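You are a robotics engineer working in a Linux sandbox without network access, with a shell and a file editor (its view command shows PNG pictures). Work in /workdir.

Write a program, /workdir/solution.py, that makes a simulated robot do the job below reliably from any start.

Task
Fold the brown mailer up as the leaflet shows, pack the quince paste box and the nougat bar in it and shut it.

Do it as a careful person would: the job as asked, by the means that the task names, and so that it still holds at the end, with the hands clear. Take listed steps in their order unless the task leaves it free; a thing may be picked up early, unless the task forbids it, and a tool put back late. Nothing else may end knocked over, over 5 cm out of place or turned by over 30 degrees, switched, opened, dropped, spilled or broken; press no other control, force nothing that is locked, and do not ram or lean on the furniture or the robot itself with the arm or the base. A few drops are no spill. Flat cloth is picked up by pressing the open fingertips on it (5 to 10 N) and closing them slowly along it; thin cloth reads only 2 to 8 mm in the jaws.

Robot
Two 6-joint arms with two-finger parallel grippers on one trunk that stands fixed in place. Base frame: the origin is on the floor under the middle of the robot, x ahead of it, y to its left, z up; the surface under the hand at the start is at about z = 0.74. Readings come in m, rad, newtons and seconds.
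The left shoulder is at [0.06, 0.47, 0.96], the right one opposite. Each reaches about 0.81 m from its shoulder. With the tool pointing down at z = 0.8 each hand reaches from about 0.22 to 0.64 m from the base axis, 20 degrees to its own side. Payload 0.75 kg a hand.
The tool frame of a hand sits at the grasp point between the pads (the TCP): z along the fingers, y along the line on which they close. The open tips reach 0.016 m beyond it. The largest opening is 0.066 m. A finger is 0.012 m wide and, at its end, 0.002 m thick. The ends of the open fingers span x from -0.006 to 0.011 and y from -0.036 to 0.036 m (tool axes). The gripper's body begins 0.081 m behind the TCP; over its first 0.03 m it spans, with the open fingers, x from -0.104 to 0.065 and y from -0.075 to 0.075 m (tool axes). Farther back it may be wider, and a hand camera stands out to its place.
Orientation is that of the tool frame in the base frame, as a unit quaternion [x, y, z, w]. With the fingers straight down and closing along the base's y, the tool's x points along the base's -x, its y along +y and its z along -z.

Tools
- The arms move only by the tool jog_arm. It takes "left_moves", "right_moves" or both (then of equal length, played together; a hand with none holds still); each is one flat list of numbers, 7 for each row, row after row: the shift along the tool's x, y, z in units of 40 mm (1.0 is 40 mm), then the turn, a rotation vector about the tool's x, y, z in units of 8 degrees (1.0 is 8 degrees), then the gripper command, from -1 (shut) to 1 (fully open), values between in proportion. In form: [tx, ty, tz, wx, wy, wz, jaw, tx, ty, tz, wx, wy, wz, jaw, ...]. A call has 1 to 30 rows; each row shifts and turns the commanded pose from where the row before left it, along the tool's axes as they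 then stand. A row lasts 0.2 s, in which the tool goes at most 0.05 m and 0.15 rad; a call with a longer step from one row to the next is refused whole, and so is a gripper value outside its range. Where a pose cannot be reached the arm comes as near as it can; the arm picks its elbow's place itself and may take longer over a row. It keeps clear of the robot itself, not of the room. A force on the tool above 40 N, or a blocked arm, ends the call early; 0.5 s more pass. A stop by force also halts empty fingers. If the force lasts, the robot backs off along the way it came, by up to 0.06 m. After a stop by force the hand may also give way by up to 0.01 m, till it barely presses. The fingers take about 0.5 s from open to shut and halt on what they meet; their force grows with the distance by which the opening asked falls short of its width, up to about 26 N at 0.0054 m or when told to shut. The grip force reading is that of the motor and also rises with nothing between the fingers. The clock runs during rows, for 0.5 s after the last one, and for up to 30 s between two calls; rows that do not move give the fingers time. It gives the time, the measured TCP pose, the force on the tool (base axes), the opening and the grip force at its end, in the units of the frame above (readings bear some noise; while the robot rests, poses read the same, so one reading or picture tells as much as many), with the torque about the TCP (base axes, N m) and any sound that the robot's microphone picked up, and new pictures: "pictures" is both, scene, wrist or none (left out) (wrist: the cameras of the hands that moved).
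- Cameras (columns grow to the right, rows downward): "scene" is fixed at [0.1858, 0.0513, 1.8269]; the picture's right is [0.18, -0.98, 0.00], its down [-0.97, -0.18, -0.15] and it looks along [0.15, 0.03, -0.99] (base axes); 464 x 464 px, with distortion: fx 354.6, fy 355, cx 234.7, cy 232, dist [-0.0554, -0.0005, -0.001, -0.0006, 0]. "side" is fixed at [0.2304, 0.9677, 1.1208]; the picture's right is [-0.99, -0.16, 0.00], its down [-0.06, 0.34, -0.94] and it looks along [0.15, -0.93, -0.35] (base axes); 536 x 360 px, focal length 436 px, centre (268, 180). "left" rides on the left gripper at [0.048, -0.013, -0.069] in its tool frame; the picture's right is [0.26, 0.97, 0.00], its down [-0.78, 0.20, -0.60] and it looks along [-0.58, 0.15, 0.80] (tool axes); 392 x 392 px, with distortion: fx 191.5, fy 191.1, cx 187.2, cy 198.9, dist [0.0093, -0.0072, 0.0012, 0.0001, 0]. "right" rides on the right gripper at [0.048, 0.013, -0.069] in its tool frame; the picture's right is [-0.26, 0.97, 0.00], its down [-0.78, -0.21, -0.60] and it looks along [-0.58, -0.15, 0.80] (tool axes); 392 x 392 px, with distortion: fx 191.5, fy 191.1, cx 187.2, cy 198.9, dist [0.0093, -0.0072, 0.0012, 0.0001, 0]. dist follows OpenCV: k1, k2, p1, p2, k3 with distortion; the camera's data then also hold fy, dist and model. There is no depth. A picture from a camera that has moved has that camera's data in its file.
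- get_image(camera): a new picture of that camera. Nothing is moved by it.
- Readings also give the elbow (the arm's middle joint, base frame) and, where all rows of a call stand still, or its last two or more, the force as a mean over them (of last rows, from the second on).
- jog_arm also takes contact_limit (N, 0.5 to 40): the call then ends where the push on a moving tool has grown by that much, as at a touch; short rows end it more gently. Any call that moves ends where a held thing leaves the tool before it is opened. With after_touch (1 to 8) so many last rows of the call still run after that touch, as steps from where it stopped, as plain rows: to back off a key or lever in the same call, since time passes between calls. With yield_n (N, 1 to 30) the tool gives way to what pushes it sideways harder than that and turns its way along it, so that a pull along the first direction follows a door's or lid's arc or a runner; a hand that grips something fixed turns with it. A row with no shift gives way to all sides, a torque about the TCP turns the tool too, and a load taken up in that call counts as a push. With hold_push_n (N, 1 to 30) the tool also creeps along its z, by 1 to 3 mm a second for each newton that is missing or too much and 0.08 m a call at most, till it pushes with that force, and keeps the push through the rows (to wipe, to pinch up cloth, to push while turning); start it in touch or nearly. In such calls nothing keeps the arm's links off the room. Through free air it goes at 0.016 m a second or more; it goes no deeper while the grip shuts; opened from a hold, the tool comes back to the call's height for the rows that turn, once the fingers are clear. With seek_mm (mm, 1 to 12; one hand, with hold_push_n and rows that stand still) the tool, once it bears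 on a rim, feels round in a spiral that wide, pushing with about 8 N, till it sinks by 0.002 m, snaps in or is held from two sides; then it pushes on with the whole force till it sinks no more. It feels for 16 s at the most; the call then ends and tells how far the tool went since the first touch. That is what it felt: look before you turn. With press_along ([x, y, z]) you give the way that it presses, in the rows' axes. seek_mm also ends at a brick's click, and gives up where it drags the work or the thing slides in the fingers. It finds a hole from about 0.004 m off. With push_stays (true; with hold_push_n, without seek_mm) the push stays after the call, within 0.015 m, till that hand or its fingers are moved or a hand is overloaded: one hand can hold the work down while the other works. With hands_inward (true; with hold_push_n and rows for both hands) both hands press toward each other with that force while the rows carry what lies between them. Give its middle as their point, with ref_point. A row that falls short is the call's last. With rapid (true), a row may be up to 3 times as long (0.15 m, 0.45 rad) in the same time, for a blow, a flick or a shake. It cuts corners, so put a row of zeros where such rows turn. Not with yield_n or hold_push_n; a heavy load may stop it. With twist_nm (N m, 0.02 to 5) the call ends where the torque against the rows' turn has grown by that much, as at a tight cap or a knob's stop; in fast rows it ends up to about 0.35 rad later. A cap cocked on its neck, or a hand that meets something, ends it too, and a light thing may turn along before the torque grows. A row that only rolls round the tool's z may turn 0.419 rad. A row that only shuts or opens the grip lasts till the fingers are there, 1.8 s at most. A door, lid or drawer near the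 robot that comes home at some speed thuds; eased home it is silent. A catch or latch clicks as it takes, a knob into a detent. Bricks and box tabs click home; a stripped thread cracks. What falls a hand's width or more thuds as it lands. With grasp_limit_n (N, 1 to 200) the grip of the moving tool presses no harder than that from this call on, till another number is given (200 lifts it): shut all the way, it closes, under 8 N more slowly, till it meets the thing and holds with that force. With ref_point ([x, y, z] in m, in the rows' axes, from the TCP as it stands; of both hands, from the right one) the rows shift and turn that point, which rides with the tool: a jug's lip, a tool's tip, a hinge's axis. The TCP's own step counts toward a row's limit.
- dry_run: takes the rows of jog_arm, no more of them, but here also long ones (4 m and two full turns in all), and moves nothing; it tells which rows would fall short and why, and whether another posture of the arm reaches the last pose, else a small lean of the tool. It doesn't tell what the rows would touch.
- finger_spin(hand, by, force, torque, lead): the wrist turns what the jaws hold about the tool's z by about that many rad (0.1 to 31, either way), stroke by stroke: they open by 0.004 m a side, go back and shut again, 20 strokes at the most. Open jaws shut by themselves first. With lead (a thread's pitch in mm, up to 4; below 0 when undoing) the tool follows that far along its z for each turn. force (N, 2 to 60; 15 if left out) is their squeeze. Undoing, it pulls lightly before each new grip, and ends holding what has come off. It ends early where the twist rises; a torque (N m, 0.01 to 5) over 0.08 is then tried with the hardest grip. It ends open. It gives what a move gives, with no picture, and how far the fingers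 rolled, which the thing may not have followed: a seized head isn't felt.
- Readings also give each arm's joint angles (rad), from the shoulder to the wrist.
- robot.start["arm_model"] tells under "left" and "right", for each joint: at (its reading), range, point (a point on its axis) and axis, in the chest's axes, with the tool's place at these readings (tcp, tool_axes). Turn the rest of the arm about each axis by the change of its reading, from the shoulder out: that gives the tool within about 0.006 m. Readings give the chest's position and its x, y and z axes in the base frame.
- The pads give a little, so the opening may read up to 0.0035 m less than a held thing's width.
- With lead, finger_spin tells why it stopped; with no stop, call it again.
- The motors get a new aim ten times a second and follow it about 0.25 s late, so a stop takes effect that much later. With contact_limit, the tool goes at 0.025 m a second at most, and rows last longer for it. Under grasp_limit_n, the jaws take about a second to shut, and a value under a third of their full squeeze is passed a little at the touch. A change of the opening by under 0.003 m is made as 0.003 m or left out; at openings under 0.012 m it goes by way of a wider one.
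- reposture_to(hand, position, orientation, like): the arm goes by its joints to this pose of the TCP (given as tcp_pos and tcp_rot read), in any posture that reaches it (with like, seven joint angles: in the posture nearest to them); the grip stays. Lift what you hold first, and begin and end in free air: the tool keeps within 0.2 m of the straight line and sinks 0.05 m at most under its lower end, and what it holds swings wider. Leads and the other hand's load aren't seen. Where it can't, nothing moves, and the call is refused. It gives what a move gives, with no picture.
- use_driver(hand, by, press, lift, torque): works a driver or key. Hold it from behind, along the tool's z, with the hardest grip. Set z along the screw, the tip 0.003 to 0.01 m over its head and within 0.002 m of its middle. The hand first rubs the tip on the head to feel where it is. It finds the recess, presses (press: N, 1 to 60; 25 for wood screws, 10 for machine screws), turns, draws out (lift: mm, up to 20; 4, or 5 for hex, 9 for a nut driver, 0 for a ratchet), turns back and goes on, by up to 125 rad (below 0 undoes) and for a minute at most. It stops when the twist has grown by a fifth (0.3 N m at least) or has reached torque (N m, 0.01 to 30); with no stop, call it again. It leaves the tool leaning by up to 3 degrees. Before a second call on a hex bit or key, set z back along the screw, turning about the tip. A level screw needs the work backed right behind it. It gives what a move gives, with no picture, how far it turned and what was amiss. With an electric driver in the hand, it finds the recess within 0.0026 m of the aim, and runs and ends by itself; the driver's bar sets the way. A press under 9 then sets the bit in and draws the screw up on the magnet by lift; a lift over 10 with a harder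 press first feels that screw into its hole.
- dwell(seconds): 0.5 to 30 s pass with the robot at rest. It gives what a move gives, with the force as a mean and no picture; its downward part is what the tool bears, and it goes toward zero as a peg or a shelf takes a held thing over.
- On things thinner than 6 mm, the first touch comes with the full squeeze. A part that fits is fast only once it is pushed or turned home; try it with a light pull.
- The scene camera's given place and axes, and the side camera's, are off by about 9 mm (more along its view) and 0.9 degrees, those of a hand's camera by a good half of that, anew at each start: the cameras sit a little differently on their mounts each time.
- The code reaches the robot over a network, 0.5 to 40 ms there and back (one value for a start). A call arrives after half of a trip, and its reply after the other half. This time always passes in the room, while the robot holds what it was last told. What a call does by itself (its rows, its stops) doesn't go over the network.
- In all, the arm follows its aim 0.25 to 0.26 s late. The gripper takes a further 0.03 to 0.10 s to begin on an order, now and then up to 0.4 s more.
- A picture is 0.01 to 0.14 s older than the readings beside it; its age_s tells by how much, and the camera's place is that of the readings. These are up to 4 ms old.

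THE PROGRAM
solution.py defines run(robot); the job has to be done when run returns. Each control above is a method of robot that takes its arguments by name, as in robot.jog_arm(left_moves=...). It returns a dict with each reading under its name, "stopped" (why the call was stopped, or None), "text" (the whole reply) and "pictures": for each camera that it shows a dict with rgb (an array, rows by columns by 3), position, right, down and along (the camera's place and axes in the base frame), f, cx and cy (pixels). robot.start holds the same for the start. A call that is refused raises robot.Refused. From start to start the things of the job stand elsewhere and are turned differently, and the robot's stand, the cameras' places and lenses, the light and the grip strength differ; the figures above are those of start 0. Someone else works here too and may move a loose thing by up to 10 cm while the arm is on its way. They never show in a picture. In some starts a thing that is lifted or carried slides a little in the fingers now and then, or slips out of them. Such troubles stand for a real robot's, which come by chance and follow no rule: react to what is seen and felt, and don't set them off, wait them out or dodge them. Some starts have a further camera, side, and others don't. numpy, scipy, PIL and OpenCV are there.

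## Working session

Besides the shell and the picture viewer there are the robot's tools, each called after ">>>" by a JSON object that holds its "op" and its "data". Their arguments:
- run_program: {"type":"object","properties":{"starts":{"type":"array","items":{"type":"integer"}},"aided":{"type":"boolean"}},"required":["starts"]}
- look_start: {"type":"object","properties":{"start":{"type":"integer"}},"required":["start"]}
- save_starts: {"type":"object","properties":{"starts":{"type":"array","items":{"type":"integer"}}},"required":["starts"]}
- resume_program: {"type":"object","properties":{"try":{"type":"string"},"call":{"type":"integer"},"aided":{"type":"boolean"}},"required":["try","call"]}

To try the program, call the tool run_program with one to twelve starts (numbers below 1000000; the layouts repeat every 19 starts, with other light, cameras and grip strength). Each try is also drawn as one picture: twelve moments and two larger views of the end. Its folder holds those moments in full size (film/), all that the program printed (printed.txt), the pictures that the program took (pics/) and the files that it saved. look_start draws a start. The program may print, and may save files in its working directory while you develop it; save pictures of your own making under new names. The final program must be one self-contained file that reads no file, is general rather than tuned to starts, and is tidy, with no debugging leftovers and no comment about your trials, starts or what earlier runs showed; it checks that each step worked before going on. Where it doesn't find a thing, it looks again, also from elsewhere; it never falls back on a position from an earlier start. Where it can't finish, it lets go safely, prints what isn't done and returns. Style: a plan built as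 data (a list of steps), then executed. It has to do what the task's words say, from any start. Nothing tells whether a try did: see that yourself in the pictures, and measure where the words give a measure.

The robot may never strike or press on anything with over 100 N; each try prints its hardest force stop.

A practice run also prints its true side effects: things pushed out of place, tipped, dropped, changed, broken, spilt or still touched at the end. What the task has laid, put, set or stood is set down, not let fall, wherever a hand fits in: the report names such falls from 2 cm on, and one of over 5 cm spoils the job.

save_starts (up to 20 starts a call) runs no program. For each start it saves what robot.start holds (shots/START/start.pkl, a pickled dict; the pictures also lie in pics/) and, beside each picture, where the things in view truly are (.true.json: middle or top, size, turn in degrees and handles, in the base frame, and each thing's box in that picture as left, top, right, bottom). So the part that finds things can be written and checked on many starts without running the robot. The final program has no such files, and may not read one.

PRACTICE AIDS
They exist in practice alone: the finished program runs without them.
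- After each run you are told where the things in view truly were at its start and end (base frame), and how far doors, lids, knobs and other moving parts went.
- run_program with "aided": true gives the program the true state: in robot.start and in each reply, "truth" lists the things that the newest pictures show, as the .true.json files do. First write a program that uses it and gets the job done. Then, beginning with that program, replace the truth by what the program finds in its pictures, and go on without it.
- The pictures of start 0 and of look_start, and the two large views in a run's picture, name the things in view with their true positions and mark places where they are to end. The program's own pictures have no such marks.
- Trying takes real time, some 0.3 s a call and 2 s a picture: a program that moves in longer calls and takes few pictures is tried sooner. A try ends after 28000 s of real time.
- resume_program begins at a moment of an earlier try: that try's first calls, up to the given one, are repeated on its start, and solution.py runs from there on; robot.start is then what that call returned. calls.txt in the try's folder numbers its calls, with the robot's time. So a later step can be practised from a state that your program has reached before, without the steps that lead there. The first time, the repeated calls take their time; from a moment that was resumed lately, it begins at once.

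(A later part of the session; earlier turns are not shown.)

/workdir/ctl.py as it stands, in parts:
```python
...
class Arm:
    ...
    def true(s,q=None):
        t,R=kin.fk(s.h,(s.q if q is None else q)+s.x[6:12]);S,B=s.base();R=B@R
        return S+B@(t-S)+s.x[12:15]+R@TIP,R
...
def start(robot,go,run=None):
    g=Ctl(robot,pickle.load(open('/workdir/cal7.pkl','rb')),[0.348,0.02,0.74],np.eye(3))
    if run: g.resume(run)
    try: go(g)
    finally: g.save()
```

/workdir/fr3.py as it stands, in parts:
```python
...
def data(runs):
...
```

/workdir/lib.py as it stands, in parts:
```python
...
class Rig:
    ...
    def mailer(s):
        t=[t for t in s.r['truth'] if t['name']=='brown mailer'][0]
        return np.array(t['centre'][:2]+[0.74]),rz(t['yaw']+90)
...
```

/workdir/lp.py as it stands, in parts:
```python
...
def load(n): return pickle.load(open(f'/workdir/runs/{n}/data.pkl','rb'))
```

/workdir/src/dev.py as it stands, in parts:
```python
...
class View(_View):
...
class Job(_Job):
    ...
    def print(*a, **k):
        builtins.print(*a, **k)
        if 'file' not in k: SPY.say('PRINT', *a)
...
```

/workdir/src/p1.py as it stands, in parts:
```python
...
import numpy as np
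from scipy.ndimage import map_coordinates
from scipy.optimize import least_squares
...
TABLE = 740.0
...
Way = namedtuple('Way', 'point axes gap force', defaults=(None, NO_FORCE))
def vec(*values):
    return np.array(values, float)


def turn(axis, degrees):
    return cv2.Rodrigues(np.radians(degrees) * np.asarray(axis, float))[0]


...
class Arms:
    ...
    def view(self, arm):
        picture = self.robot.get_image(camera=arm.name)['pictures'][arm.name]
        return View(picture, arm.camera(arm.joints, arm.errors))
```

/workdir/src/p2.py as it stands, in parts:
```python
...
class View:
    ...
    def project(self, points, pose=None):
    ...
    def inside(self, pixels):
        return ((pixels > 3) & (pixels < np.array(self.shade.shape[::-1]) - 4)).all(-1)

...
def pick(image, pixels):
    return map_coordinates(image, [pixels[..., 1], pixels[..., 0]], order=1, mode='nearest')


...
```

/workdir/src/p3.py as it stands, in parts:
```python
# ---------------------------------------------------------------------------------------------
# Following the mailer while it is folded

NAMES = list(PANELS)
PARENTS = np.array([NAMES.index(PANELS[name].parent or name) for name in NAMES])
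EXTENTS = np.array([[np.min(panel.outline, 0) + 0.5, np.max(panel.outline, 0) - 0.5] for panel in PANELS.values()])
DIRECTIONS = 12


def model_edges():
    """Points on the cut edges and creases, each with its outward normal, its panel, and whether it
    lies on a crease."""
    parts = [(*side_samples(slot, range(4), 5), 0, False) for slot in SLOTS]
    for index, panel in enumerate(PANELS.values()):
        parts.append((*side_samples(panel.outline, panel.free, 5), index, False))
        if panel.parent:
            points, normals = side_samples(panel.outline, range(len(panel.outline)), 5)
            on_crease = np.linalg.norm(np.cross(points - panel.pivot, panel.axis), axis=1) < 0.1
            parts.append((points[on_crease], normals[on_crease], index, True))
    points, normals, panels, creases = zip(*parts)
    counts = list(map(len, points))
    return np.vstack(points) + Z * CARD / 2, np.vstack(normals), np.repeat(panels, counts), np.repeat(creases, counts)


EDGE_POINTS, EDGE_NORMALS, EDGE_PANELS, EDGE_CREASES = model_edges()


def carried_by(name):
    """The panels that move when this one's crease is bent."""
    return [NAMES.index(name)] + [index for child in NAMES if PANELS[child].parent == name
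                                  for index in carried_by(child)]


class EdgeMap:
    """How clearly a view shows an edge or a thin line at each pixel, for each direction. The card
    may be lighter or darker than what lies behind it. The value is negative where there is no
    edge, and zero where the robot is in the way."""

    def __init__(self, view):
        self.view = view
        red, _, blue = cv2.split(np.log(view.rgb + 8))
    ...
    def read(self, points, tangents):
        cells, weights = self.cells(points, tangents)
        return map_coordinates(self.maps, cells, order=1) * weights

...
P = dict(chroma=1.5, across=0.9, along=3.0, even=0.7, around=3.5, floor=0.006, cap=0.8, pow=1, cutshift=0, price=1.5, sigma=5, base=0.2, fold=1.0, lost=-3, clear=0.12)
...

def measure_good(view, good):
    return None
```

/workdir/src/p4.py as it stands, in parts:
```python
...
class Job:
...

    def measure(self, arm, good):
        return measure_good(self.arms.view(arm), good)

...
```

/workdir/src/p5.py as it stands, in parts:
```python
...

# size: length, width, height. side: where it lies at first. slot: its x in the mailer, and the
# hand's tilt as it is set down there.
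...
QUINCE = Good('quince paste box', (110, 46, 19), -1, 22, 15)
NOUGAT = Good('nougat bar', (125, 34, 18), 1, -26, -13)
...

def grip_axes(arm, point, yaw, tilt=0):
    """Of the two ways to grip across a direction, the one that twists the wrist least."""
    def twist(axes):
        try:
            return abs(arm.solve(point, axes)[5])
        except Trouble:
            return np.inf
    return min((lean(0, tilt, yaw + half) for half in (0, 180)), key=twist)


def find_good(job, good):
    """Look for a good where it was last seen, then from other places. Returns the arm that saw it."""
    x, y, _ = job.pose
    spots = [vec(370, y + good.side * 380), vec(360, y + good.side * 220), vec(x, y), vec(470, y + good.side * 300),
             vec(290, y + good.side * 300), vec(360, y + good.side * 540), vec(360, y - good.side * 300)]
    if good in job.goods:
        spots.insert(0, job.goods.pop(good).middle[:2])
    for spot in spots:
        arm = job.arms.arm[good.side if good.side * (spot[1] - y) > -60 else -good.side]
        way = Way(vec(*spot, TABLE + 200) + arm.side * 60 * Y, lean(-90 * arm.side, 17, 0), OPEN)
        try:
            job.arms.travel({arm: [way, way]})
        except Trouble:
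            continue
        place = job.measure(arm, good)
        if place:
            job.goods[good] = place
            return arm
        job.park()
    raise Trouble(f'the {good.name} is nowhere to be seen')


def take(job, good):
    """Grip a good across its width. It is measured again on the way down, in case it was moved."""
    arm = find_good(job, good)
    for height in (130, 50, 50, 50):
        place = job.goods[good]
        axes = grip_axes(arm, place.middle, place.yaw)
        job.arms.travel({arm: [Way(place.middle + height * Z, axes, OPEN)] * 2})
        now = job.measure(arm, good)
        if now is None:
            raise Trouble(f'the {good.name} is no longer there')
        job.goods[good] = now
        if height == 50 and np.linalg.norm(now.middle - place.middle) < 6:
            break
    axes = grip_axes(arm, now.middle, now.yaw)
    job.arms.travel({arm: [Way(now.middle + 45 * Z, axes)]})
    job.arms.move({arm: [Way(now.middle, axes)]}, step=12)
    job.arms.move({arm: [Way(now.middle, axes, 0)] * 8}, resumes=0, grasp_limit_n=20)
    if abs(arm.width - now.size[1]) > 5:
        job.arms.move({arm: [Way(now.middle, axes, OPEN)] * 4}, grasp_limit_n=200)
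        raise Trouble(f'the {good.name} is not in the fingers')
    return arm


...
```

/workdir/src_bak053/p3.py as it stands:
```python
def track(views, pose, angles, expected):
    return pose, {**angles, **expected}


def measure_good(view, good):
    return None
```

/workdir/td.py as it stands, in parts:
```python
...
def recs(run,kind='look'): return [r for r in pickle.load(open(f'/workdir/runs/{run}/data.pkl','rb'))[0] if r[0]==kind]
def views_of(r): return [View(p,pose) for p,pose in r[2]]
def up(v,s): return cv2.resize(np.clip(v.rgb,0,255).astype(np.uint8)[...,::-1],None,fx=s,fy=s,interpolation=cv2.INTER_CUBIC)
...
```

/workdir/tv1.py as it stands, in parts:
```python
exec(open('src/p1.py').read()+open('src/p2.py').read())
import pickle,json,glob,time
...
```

View /workdir/v.png

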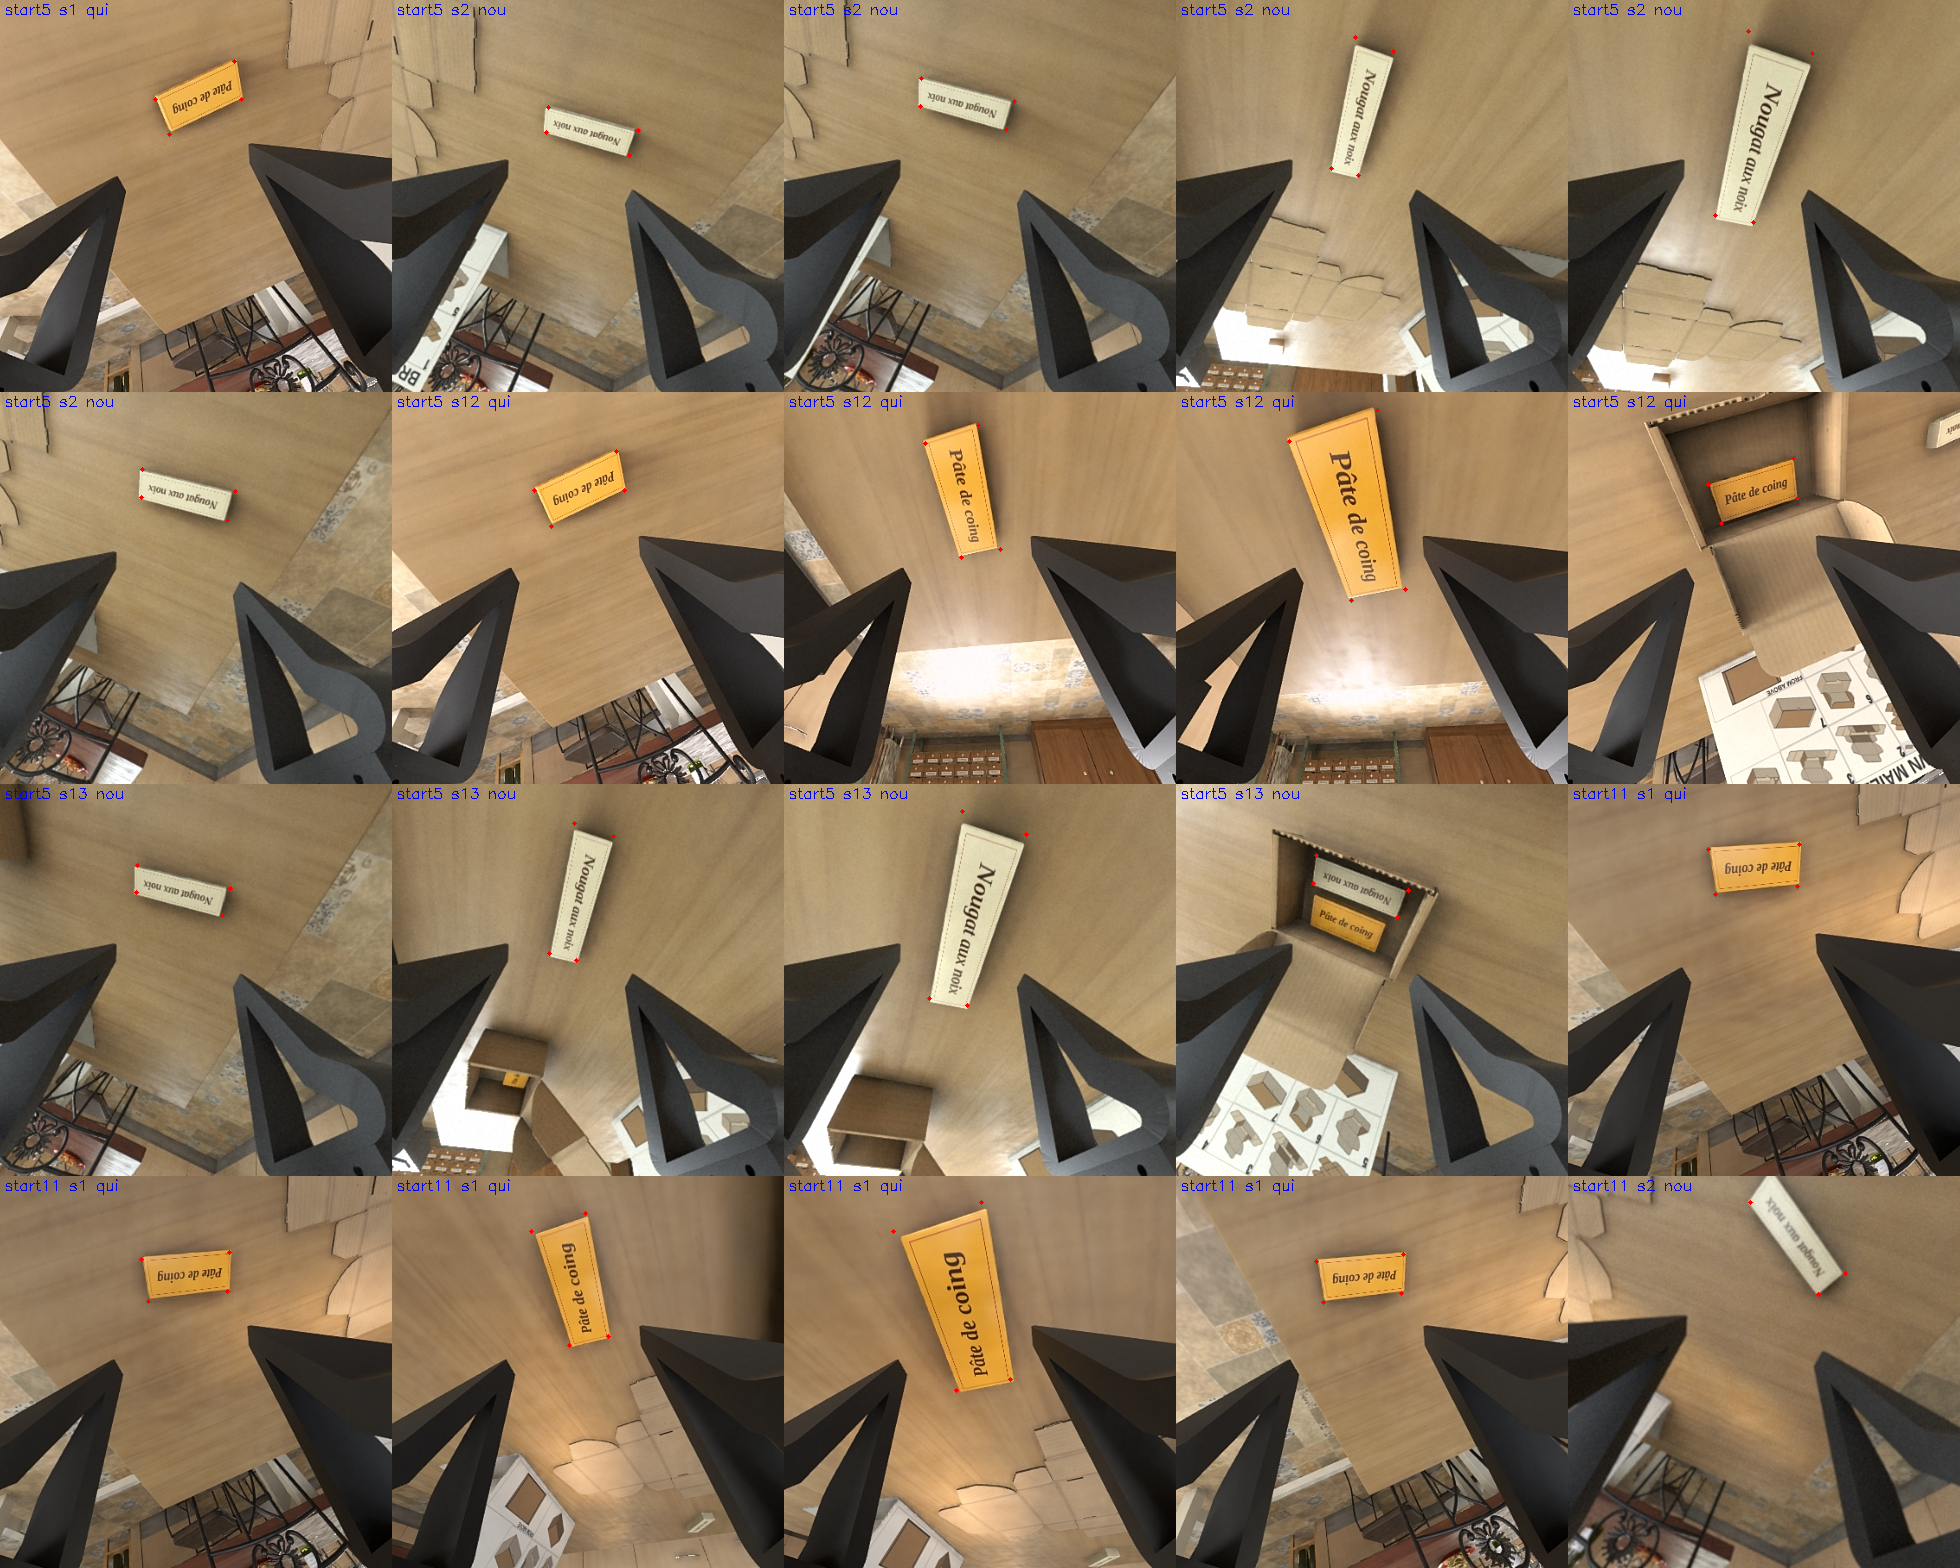

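```bash
cd /workdir && export OMP_NUM_THREADS=1 && ls shots/3 shots/3/pics && cat > gd.py <<'E'
exec(open('td.py').read())
import json,os
def cases():
    for run in sorted(os.listdir('runs')):
        if run<'045' or not os.path.exists(f'runs/{run}/data.pkl'): continue
        for i,r in enumerate(recs(run,'good')):
            yield f'{run}:{i}',View(*r[2]),(QUINCE if r[3][0][0]=='q' else NOUGAT),r[4]
def shots(cams=('left','right','scene','side')):
    for n in range(19):
        S=pickle.load(open(f'shots/{n}/start.pkl','rb'))
        T={}
        for f in glob.glob(f'shots/{n}/pics/*.true.json'):
            j=json.load(open(f)); T.update({t['name']:t for t in (j if isinstance(j,list) else j['things'])})
        for c in cams:
            if c in S['pictures']:
                for g in (QUINCE,NOUGAT):
                    t=T.get(g.name)
                    if t: yield f'{n}{c}',View(S['pictures'][c]),g,(1000*np.array(t['centre']),t['yaw'],g.size)
E
cat > t9.py <<'E'
exec(open('gd.py').read())
out={}
for src,it in (('run',cases()),('scene',shots(['scene']))):
  for name,v,g,t in it:
    if t is None: continue
    def poly(f): 
        m=np.zeros(v.rgb.shape[:2],np.uint8);c=np.array([[a*(t[2][0]/2+f),b*(t[2][1]/2+f),t[2][2]/2] for a,b in((-1,-1),(1,-1),(1,1),(-1,1))])@turn(Z,t[1]).T+t[0]
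        return cv2.fillConvexPoly(m,np.round(v.project(c)).astype(np.int32),1)>0
    a=poly(-6); ring=poly(50)&~poly(30)
    if a.sum()<60: continue
    L=np.log(v.rgb+8); f=lambda c:[c[0]-c[2],c[1]-c[2],c[0]-c[1],c[1]]
    ins=np.array(f(np.median(L[a],0))); rg=np.array(f(np.median(L[ring&(v.warm>0)],0))); al=np.array(f(np.median(L[v.warm>0],0)))
    out.setdefault((src,g.name[:3],'box' if abs(t[0][1])<100 else ''),[]).append(np.r_[ins,ins-rg,ins-al])
np.set_printoptions(precision=2)
for k,v in out.items(): v=np.array(v); print(k,len(v),'\n',v.min(0),'\n',v.max(0))
E
python t9.py
```

```text
shots/3:
pics
start.pkl

shots/3/pics:
000_left.json
000_left.png
000_left.true.json
000_right.json
000_right.png
000_right.true.json
000_scene.json
000_scene.png
000_scene.true.json
000_side.json
000_side.png
000_side.true.json
('run', 'qui', '') 24 
 [ 0.44  0.33  0.12  5.09  0.03  0.11 -0.08  0.19  0.01  0.07 -0.08  0.2 ] 
 [1.32 1.02 0.33 5.42 0.81 0.69 0.14 0.35 0.81 0.68 0.14 0.37]
('run', 'nou', '') 21 
 [ 0.07  0.07 -0.01  5.23 -0.42 -0.21 -0.2   0.37 -0.44 -0.23 -0.2   0.38] 
 [ 0.27  0.21  0.05  5.57 -0.24 -0.11 -0.11  0.53 -0.24 -0.11 -0.12  0.54]
('run', 'qui', 'box') 3 
 [1.18 0.83 0.31 5.03 0.65 0.53 0.1  0.21 0.65 0.52 0.13 0.04] 
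 [1.21 0.89 0.35 5.06 0.71 0.62 0.13 0.48 0.71 0.59 0.14 0.15]
('run', 'nou', 'box') 3 
 [ 0.14  0.1   0.04  5.1  -0.24 -0.14 -0.12  0.18 -0.27 -0.15 -0.14  0.18] 
 [ 0.26  0.18  0.08  5.2  -0.23 -0.11 -0.1   0.28 -0.24 -0.14 -0.1   0.25]
('scene', 'qui', '') 19 
 [-0.09 -0.06 -0.03  4.63 -0.46 -0.27 -0.19 -0.56 -0.49 -0.31 -0.19 -0.43] 
 [1.03 0.73 0.3  5.5  0.5  0.48 0.09 0.29 0.55 0.48 0.12 0.43]
('scene', 'nou', '') 19 
 [-0.08 -0.08 -0.05  4.08 -0.57 -0.35 -0.23 -0.92 -0.5  -0.32 -0.19 -0.92] 
 [ 0.65  0.41  0.25  5.47 -0.02 -0.01 -0.01  0.5   0.06  0.05  0.03  0.48]
```

```bash
cd /workdir && export OMP_NUM_THREADS=1 && cat > t9.py <<'E'
exec(open('gd.py').read())
ims=[]
for src,it in (('run',cases()),('scene',shots(['scene','side']))):
  for name,v,g,t in it:
    if t is None: continue
    def poly(f): 
        m=np.zeros(v.rgb.shape[:2],np.uint8);c=np.array([[a*(t[2][0]/2+f),b*(t[2][1]/2+f),t[2][2]/2] for a,b in((-1,-1),(1,-1),(1,1),(-1,1))])@turn(Z,t[1]).T+t[0]
        return cv2.fillConvexPoly(m,np.round(v.project(c)).astype(np.int32),1)>0
    a=poly(-6); ring=poly(50)&~poly(30)
    if a.sum()<60: continue
    L=np.log(v.rgb+8); f=lambda c:c[1]-c[2]
    d=(f(np.median(L[a],0))-f(np.median(L[ring&(v.warm>0)],0)))*(1 if g is QUINCE else -3)
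    c=v.project(t[0]);w=110 if src=='run' else 40
    im=cv2.resize(cv2.getRectSubPix(up(v,1),(2*w,2*w),tuple(map(float,c))),(200,200));cv2.putText(im,f'{name[-11:]} {d:.2f}',(2,12),0,.45,(255,0,0))
    ims.append((src,d,im))
a=[i for s,d,i in sorted([x for x in ims if x[0]=='run'],key=lambda x:x[1])][:7]+[i for s,d,i in sorted([x for x in ims if x[0]!='run'],key=lambda x:x[1])][:21]
cv2.imwrite('v.png',np.vstack([np.hstack(a[i:i+7]) for i in range(0,28,7)]))
E
python t9.py
```

```text
(no output)
```

View /workdir/v.png

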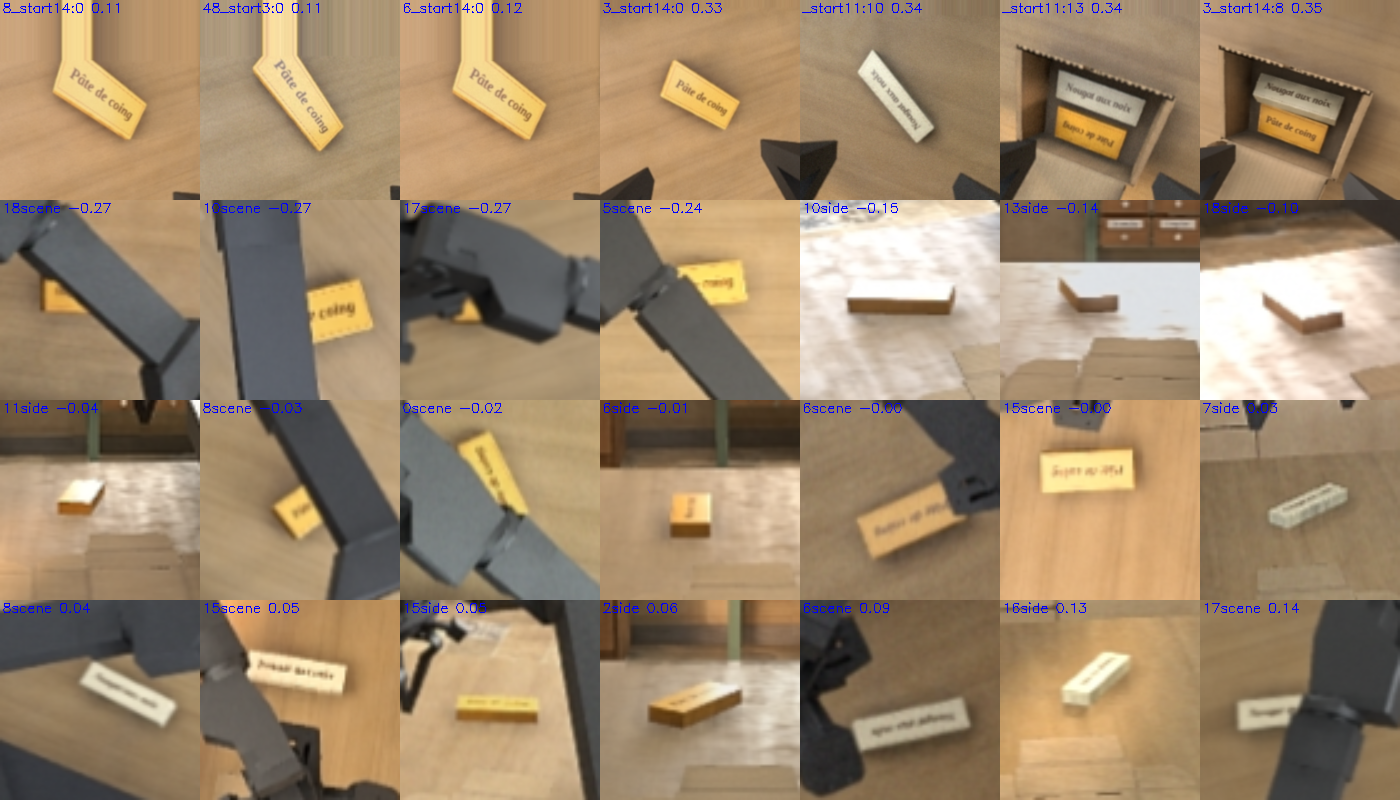

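```bash
cd /workdir && export OMP_NUM_THREADS=1 && python - <<'E'
s=open('src/p3.py').read()
a=s.index('def measure_good')
s=s[:a]+'''# ---------------------------------------------------------------------------------------------
# Finding the goods

# size: length, width, height. colour: weights for red, green and blue that set it off from the
# table. side: where it lies at first. slot: its x in the mailer. tilt: the hand's as it is set down.
Good = namedtuple('Good', 'name size colour side slot tilt')
QUINCE = Good('quince paste box', (110, 46, 19), (0, 1.5, -0.5), -1, 22, 15)
NOUGAT = Good('nougat bar', (125, 34, 18), (-0.5, 0.5, 1), 1, -26, -13)

# Where a good lies, in the base frame: its middle, the direction of its length, its size as it lies.
Place = namedtuple('Place', 'middle yaw size')


def match_top(view, image, place, yaws, grain, reach):
    """Slide the outline of a box's top face over a map at its height. Returns the best place, and
    how clearly (up to 1) each of the four sides stands out there."""
    cells = np.arange(-int((reach + place.size[0] / 2) / grain) - 3, int((reach + place.size[0] / 2) / grain) + 4)
    grid = np.stack(np.meshgrid(cells * grain, cells * grain, place.size[2] / 2, indexing='ij'), -1)[:, :, 0]
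    results = []
    for yaw in place.yaw + yaws:
        points = place.middle + grid @ turn(Z, yaw).T
        pixels = view.project(points)
        plan, unseen = pick(image, pixels), ~view.inside(pixels)
        sides = []
        for axis, sense in ((0, 1), (0, -1), (1, 1), (1, -1)):
            step = np.tanh((np.roll(plan, 2 * sense, axis) - np.roll(plan, -2 * sense, axis)) / 0.2)
            step = uniform_filter1d(np.where(unseen, 0.35, step), int(place.size[1 - axis] / grain) - 2, 1 - axis)
            sides.append(shifted(step, -sense * place.size[axis] / 2 / grain * np.eye(2)[axis], order=1))
        merit = (np.mean(sides, 0) + np.min(sides, 0)) * (abs(grid[..., :2]).max(-1) <= reach)
        cell = np.unravel_index(merit.argmax(), merit.shape)
        results.append((merit[cell], place._replace(middle=points[cell] - Z * place.size[2] / 2, yaw=yaw),
                        [side[cell] for side in sides]))
    return max(results, key=lambda result: result[0])[1:]


def measure_good(view, good, spot):
    """Where a good lies round about a spot, or None. It may lie flat or on its side, and on the
    table, on the other good or on the mailer's rim."""
    image = cv2.GaussianBlur(np.log(view.rgb + 8) @ np.float32(good.colour), (0, 0), 0.7)
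    length, width, height = good.size
    for size, level in ((good.size, 1), (good.size, 12), (good.size, 22), ((length, height, width), 1), (good.size, 66)):
        place = Place(vec(*spot, TABLE + level + size[2] / 2), 0, size)
        place, _ = match_top(view, image, place, np.arange(0, 180, 5), 2, 170)
        place, sides = match_top(view, image, place, np.arange(-4, 4.1), 0.8, 6)
        if P.get('say'): print(np.round(sides, 2).tolist(), end=' ')
        if min(sides) > 0.3 and np.mean(sides) > 0.6:
            return place
    return None


'''
open('src/p3.py','w').write(s)
s=open('src/p5.py').read()
a=s.index('# size: length, width'); b=s.index('def grip_axes')
s=s[:a]+s[b:]
s=s.replace("way = Way(vec(*spot, TABLE + 200) + arm.side * 60 * Y,","way = Way(vec(*spot, TABLE + 200) + vec(35, arm.side * 60, 0),")
s=s.replace("place = job.measure(arm, good)\n        if place:","place = job.measure(arm, good, spot)\n        if place:")
s=s.replace("now = job.measure(arm, good)","now = job.measure(arm, good, place.middle[:2])")
open('src/p5.py','w').write(s)
s=open('src/p4.py').read()
s=s.replace('''def measure(self, arm, good):
        return measure_good(self.arms.view(arm), good)''','''def measure(self, arm, good, spot):
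        return measure_good(self.arms.view(arm), good, spot)''')
open('src/p4.py','w').write(s)
s=open('src/p1.py').read()
s=s.replace("from scipy.ndimage import map_coordinates","from scipy.ndimage import map_coordinates, shift as shifted, uniform_filter1d")
open('src/p1.py','w').write(s)
E
cat > t10.py <<'E'
exec(open('gd.py').read()); cv2.setNumThreads(1); P['say']=1
rng=np.random.default_rng(0)
for name,v,g,t in cases():
    if t is None: continue
    print(name[-10:],g.name[0],end=' '); t0=time.time()
    p=measure_good(v,g,t[0][:2]+rng.uniform(-80,80,2))
    print(p and (np.round((p.middle-t[0])@turn(Z,t[1]),1).tolist(),round((p.yaw-t[1]+90)%180-90)),f'{time.time()-t0:.1f}s')
E
python t10.py
```

```text
5_start1:0 q [0.9100000262260437, 0.9200000166893005, 0.9700000286102295, 0.9700000286102295] ([-0.0, 1.1, 1.5], 0) 1.0s
5_start1:1 q [0.9700000286102295, 0.9800000190734863, 0.9800000190734863, 0.9700000286102295] ([1.7, 1.3, 1.5], 1) 1.0s
5_start1:2 q [0.9800000190734863, 0.9900000095367432, 1.0, 0.9900000095367432] ([1.7, 2.1, 1.5], 1) 1.0s
5_start1:3 q [0.9700000286102295, 0.9900000095367432, 1.0, 0.9900000095367432] ([2.5, 2.7, 1.5], 0) 1.0s
5_start1:4 q [0.9599999785423279, 0.9900000095367432, 0.9900000095367432, 0.9800000190734863] ([2.3, 1.9, 1.5], 0) 1.0s
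5_start1:5 n [1.0, 0.9800000190734863, 0.8399999737739563, 0.9200000166893005] ([2.5, -6.1, 1.0], 0) 1.1s
_start14:0 q [0.9700000286102295, 0.7400000095367432, 0.7799999713897705, 0.9300000071525574] ([0.8, 0.3, 1.5], 2) 1.0s
_start14:1 n [0.9900000095367432, 1.0, 1.0, 0.9900000095367432] ([2.0, 3.1, 1.0], 1) 1.1s
6_start2:0 q [0.9599999785423279, 0.9800000190734863, 0.9900000095367432, 0.9900000095367432] ([-1.6, -2.2, 1.5], 0) 0.7s
6_start2:1 n [0.9800000190734863, 1.0, 1.0, 0.9800000190734863] ([-1.3, -2.3, 1.0], 0) 0.7s
_start14:0 q [0.9599999785423279, 0.7400000095367432, 0.800000011920929, 0.949999988079071] ([1.5, 0.8, 1.5], 1) 0.7s
_start14:1 n [0.9900000095367432, 1.0, 1.0, 0.9900000095367432] ([1.4, 3.7, 1.0], 1) 0.9s
8_start3:0 q [0.9700000286102295, 0.5600000023841858, 0.8199999928474426, 0.9599999785423279] ([4.0, 0.1, 1.5], 2) 0.9s
8_start3:1 n [1.0, 0.9700000286102295, 0.9900000095367432, 1.0] ([1.3, 4.1, 1.0], 1) 1.0s
_start14:0 q [0.9200000166893005, 0.9200000166893005, 0.9900000095367432, 0.9800000190734863] ([0.1, 2.0, 1.5], 0) 1.0s
_start14:1 q [0.9599999785423279, 0.9800000190734863, 1.0, 0.9800000190734863] ([0.0, 2.1, 1.5], 0) 1.0s
_start14:2 q [0.9399999976158142, 0.9900000095367432, 1.0, 0.9900000095367432] ([0.7, 2.3, 1.5], 0) 1.0s
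_start14:3 q [0.9900000095367432, 1.0, 1.0, 1.0] ([1.6, 1.1, -1.5], 0) 1.0s
_start14:4 n [0.9900000095367432, 1.0, 1.0, 0.9900000095367432] ([1.0, 3.7, 1.0], 1) 1.1s
_start14:5 n [1.0, 1.0, 1.0, 1.0] ([1.3, 2.8, 1.0], 1) 1.1s
_start14:6 n [0.9800000190734863, 0.9900000095367432, 1.0, 0.7599999904632568] ([6.6, -1.3, 1.0], 0) 1.1s
_start14:7 n [1.0, 0.9900000095367432, 1.0, 1.0] ([0.8, 2.5, 1.0], -1) 1.1s
_start14:8 n [0.8799999952316284, 0.7200000286102295, 0.7599999904632568, 0.800000011920929] ([-5.9, 1.1, -10.0], -4) 1.1s
_start11:0 q [0.9700000286102295, 0.9800000190734863, 0.9900000095367432, 1.0] ([-1.7, -2.5, 1.5], 0) 1.0s
_start11:1 q [0.9599999785423279, 0.9800000190734863, 0.9900000095367432, 0.9900000095367432] ([-1.6, -2.8, 1.5], 0) 1.0s
_start11:2 q [0.9800000190734863, 1.0, 0.9900000095367432, 1.0] ([-2.1, -2.4, 1.5], 0) 1.0s
_start11:3 q [0.9800000190734863, 0.9900000095367432, 1.0, 1.0] ([-1.6, -2.4, 1.5], 0) 1.0s
_start11:4 q [0.9800000190734863, 0.9800000190734863, 0.9900000095367432, 0.9900000095367432] ([-2.3, -3.0, 1.5], 0) 1.0s
_start11:5 n [0.9900000095367432, 0.8600000143051147, 0.949999988079071, 0.9900000095367432] ([0.5, 2.6, 1.0], 0) 1.1s
_start11:6 q [0.9700000286102295, 0.9900000095367432, 1.0, 1.0] ([-1.9, -2.9, 1.5], 0) 1.0s
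_start11:7 q [0.9900000095367432, 1.0, 1.0, 1.0] ([-2.1, -2.8, 1.5], 0) 1.0s
_start11:8 q [0.9900000095367432, 0.9900000095367432, 1.0, 1.0] ([-2.0, -2.8, 1.5], 0) 1.0s
_start11:9 q [1.0, 1.0, 1.0, 1.0] ([-2.7, -1.0, -1.5], 0) 1.0s
start11:10 n [1.0, 0.9900000095367432, 1.0, 0.9900000095367432] ([0.8, 1.8, 1.0], 0) 1.1s
start11:11 n [1.0, 1.0, 1.0, 1.0] ([1.5, 0.9, 1.0], 0) 1.1s
start11:12 n [0.9700000286102295, 0.8999999761581421, 0.9900000095367432, 0.9900000095367432] ([0.5, 0.5, 1.0], 0) 1.1s
start11:13 n [1.0, 1.0, 1.0, 1.0] ([-1.3, 1.5, -2.0], -1) 1.1s
6_start5:0 q [0.9900000095367432, 0.9900000095367432, 0.9800000190734863, 0.9900000095367432] ([-1.3, -2.2, 1.5], -1) 1.0s
6_start5:1 n [1.0, 0.9900000095367432, 0.9700000286102295, 0.9900000095367432] ([4.0, 0.1, 1.0], 0) 1.1s
6_start5:2 n [1.0, 0.9800000190734863, 0.9900000095367432, 1.0] ([3.4, 0.6, 1.0], 0) 1.1s
6_start5:3 n [1.0, 0.9800000190734863, 1.0, 1.0] ([4.0, 0.2, 1.0], -1) 1.1s
6_start5:4 n [1.0, 0.9599999785423279, 0.9900000095367432, 1.0] ([3.7, 0.6, 1.0], -1) 1.1s
6_start5:5 n [1.0, 0.9800000190734863, 0.9900000095367432, 1.0] ([3.4, 1.7, 1.0], 0) 1.1s
6_start5:6 q [0.9900000095367432, 0.9900000095367432, 0.9900000095367432, 0.9900000095367432] ([-2.0, -2.3, 1.5], -1) 1.0s
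6_start5:7 q [0.9900000095367432, 0.949999988079071, 0.9800000190734863, 0.9900000095367432] ([-3.1, -1.3, 1.5], -1) 1.0s
6_start5:8 q [0.9800000190734863, 0.8999999761581421, 0.9800000190734863, 0.9900000095367432] ([-2.6, -1.3, 1.5], -1) 1.0s
6_start5:9 q [1.0, 1.0, 1.0, 1.0] ([1.0, -0.3, -1.5], 0) 1.0s
_start5:10 n [1.0, 0.9900000095367432, 1.0, 1.0] ([3.8, 1.1, 1.0], 0) 1.1s
_start5:11 n [1.0, 0.9900000095367432, 1.0, 1.0] ([3.4, 1.4, 1.0], 0) 1.1s
_start5:12 n [1.0, 0.9900000095367432, 1.0, 1.0] ([3.7, 0.6, 1.0], 0) 1.1s
_start5:13 n [1.0, 1.0, 1.0, 1.0] ([2.0, 1.6, -2.0], 0) 1.1s
```

```bash
cd /workdir && export OMP_NUM_THREADS=1 && cat > t10.py <<'E'
exec(open('gd.py').read()); cv2.setNumThreads(1)
import multiprocessing as mp
def allh(view,good,spot):
    image = cv2.GaussianBlur(np.log(view.rgb + 8) @ np.float32(good.colour), (0, 0), 0.7)
    length, width, height = good.size; out=[]
    for size, level in ((good.size, 1), (good.size, 12), (good.size, 22), ((length, height, width), 1), (good.size, 66)):
        place = Place(vec(*spot, TABLE + level + size[2] / 2), 0, size)
        place, _ = match_top(view, image, place, np.arange(0, 180, 5), 2, 170)
        place, sides = match_top(view, image, place, np.arange(-4, 4.1), 0.8, 6)
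        out.append((min(sides),np.mean(sides)))
    return np.array(out,float)
def one(a):
    name,v,g,t=a
    return name,allh(v,QUINCE if g==NOUGAT else NOUGAT,t[0][:2])
C=[c for c in cases() if c[3] is not None and not (c[2]==NOUGAT and abs(c[3][0][1])<100)][::2]
for i,r in enumerate(recs('056_start5')[:23:3]):
    for v in views_of(r)[:2]: C.append((f'look{i}',v,(QUINCE,NOUGAT)[len(C)%2],(vec(*r[3][:2],0),)))
for name,o in mp.Pool(2).map(one,C,1):
    if (o[:,0]>0.25).any(): print(name[-10:],np.round(o*100).astype(int).tolist())
print(len(C))
E
python t10.py
```

```text
5_start1:0 [[35, 35], [35, 35], [35, 35], [6, 40], [20, 49]]
5_start1:2 [[24, 54], [30, 35], [34, 42], [33, 48], [30, 40]]
5_start1:4 [[26, 34], [27, 34], [27, 34], [28, 37], [29, 49]]
_start14:0 [[23, 42], [26, 45], [30, 48], [35, 59], [35, 64]]
6_start2:0 [[35, 35], [35, 35], [32, 34], [20, 34], [26, 46]]
_start14:0 [[25, 38], [29, 39], [30, 45], [35, 58], [35, 63]]
8_start3:0 [[27, 45], [27, 44], [31, 46], [34, 58], [35, 63]]
_start14:0 [[35, 35], [35, 35], [35, 35], [35, 35], [27, 37]]
_start14:2 [[33, 36], [35, 41], [35, 51], [35, 43], [25, 46]]
_start14:4 [[35, 40], [34, 43], [34, 44], [31, 58], [35, 42]]
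_start14:6 [[30, 49], [25, 50], [24, 49], [35, 50], [33, 50]]
_start11:0 [[26, 49], [29, 50], [29, 50], [27, 49], [35, 54]]
_start11:2 [[35, 35], [18, 34], [10, 39], [8, 40], [12, 51]]
_start11:4 [[35, 44], [35, 44], [35, 40], [24, 41], [35, 43]]
_start11:6 [[35, 44], [35, 45], [35, 45], [23, 43], [35, 43]]
_start11:8 [[31, 48], [32, 50], [32, 50], [34, 47], [35, 46]]
start11:10 [[35, 35], [35, 35], [35, 35], [12, 56], [35, 35]]
start11:12 [[33, 41], [34, 42], [35, 43], [32, 51], [35, 48]]
6_start5:1 [[35, 35], [35, 35], [35, 35], [31, 58], [35, 35]]
6_start5:3 [[35, 35], [30, 33], [30, 33], [24, 55], [35, 37]]
6_start5:5 [[31, 32], [30, 33], [31, 33], [19, 52], [33, 37]]
6_start5:7 [[35, 39], [34, 43], [35, 57], [35, 47], [35, 45]]
6_start5:9 [[24, 38], [29, 43], [33, 45], [26, 37], [32, 43]]
_start5:11 [[35, 35], [35, 35], [35, 35], [17, 55], [35, 36]]
look0 [[16, 62], [16, 62], [19, 57], [28, 47], [21, 50]]
look0 [[27, 32], [23, 31], [18, 30], [15, 53], [23, 28]]
look1 [[22, 68], [23, 64], [27, 68], [36, 50], [31, 43]]
look1 [[21, 32], [20, 31], [20, 21], [38, 44], [31, 37]]
look2 [[20, 37], [35, 41], [17, 60], [20, 45], [34, 52]]
look3 [[18, 44], [18, 49], [18, 48], [32, 48], [22, 42]]
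look3 [[34, 35], [22, 32], [21, 34], [20, 45], [19, 20]]
look4 [[22, 50], [22, 54], [21, 57], [34, 49], [14, 61]]
look5 [[16, 35], [21, 53], [18, 62], [32, 43], [26, 37]]
look6 [[17, 44], [17, 49], [8, 58], [31, 47], [15, 52]]
look6 [[21, 24], [18, 43], [32, 40], [15, 53], [17, 36]]
look7 [[28, 46], [24, 63], [26, 64], [23, 44], [13, 58]]
look7 [[20, 28], [30, 33], [33, 42], [20, 49], [20, 29]]
40
```

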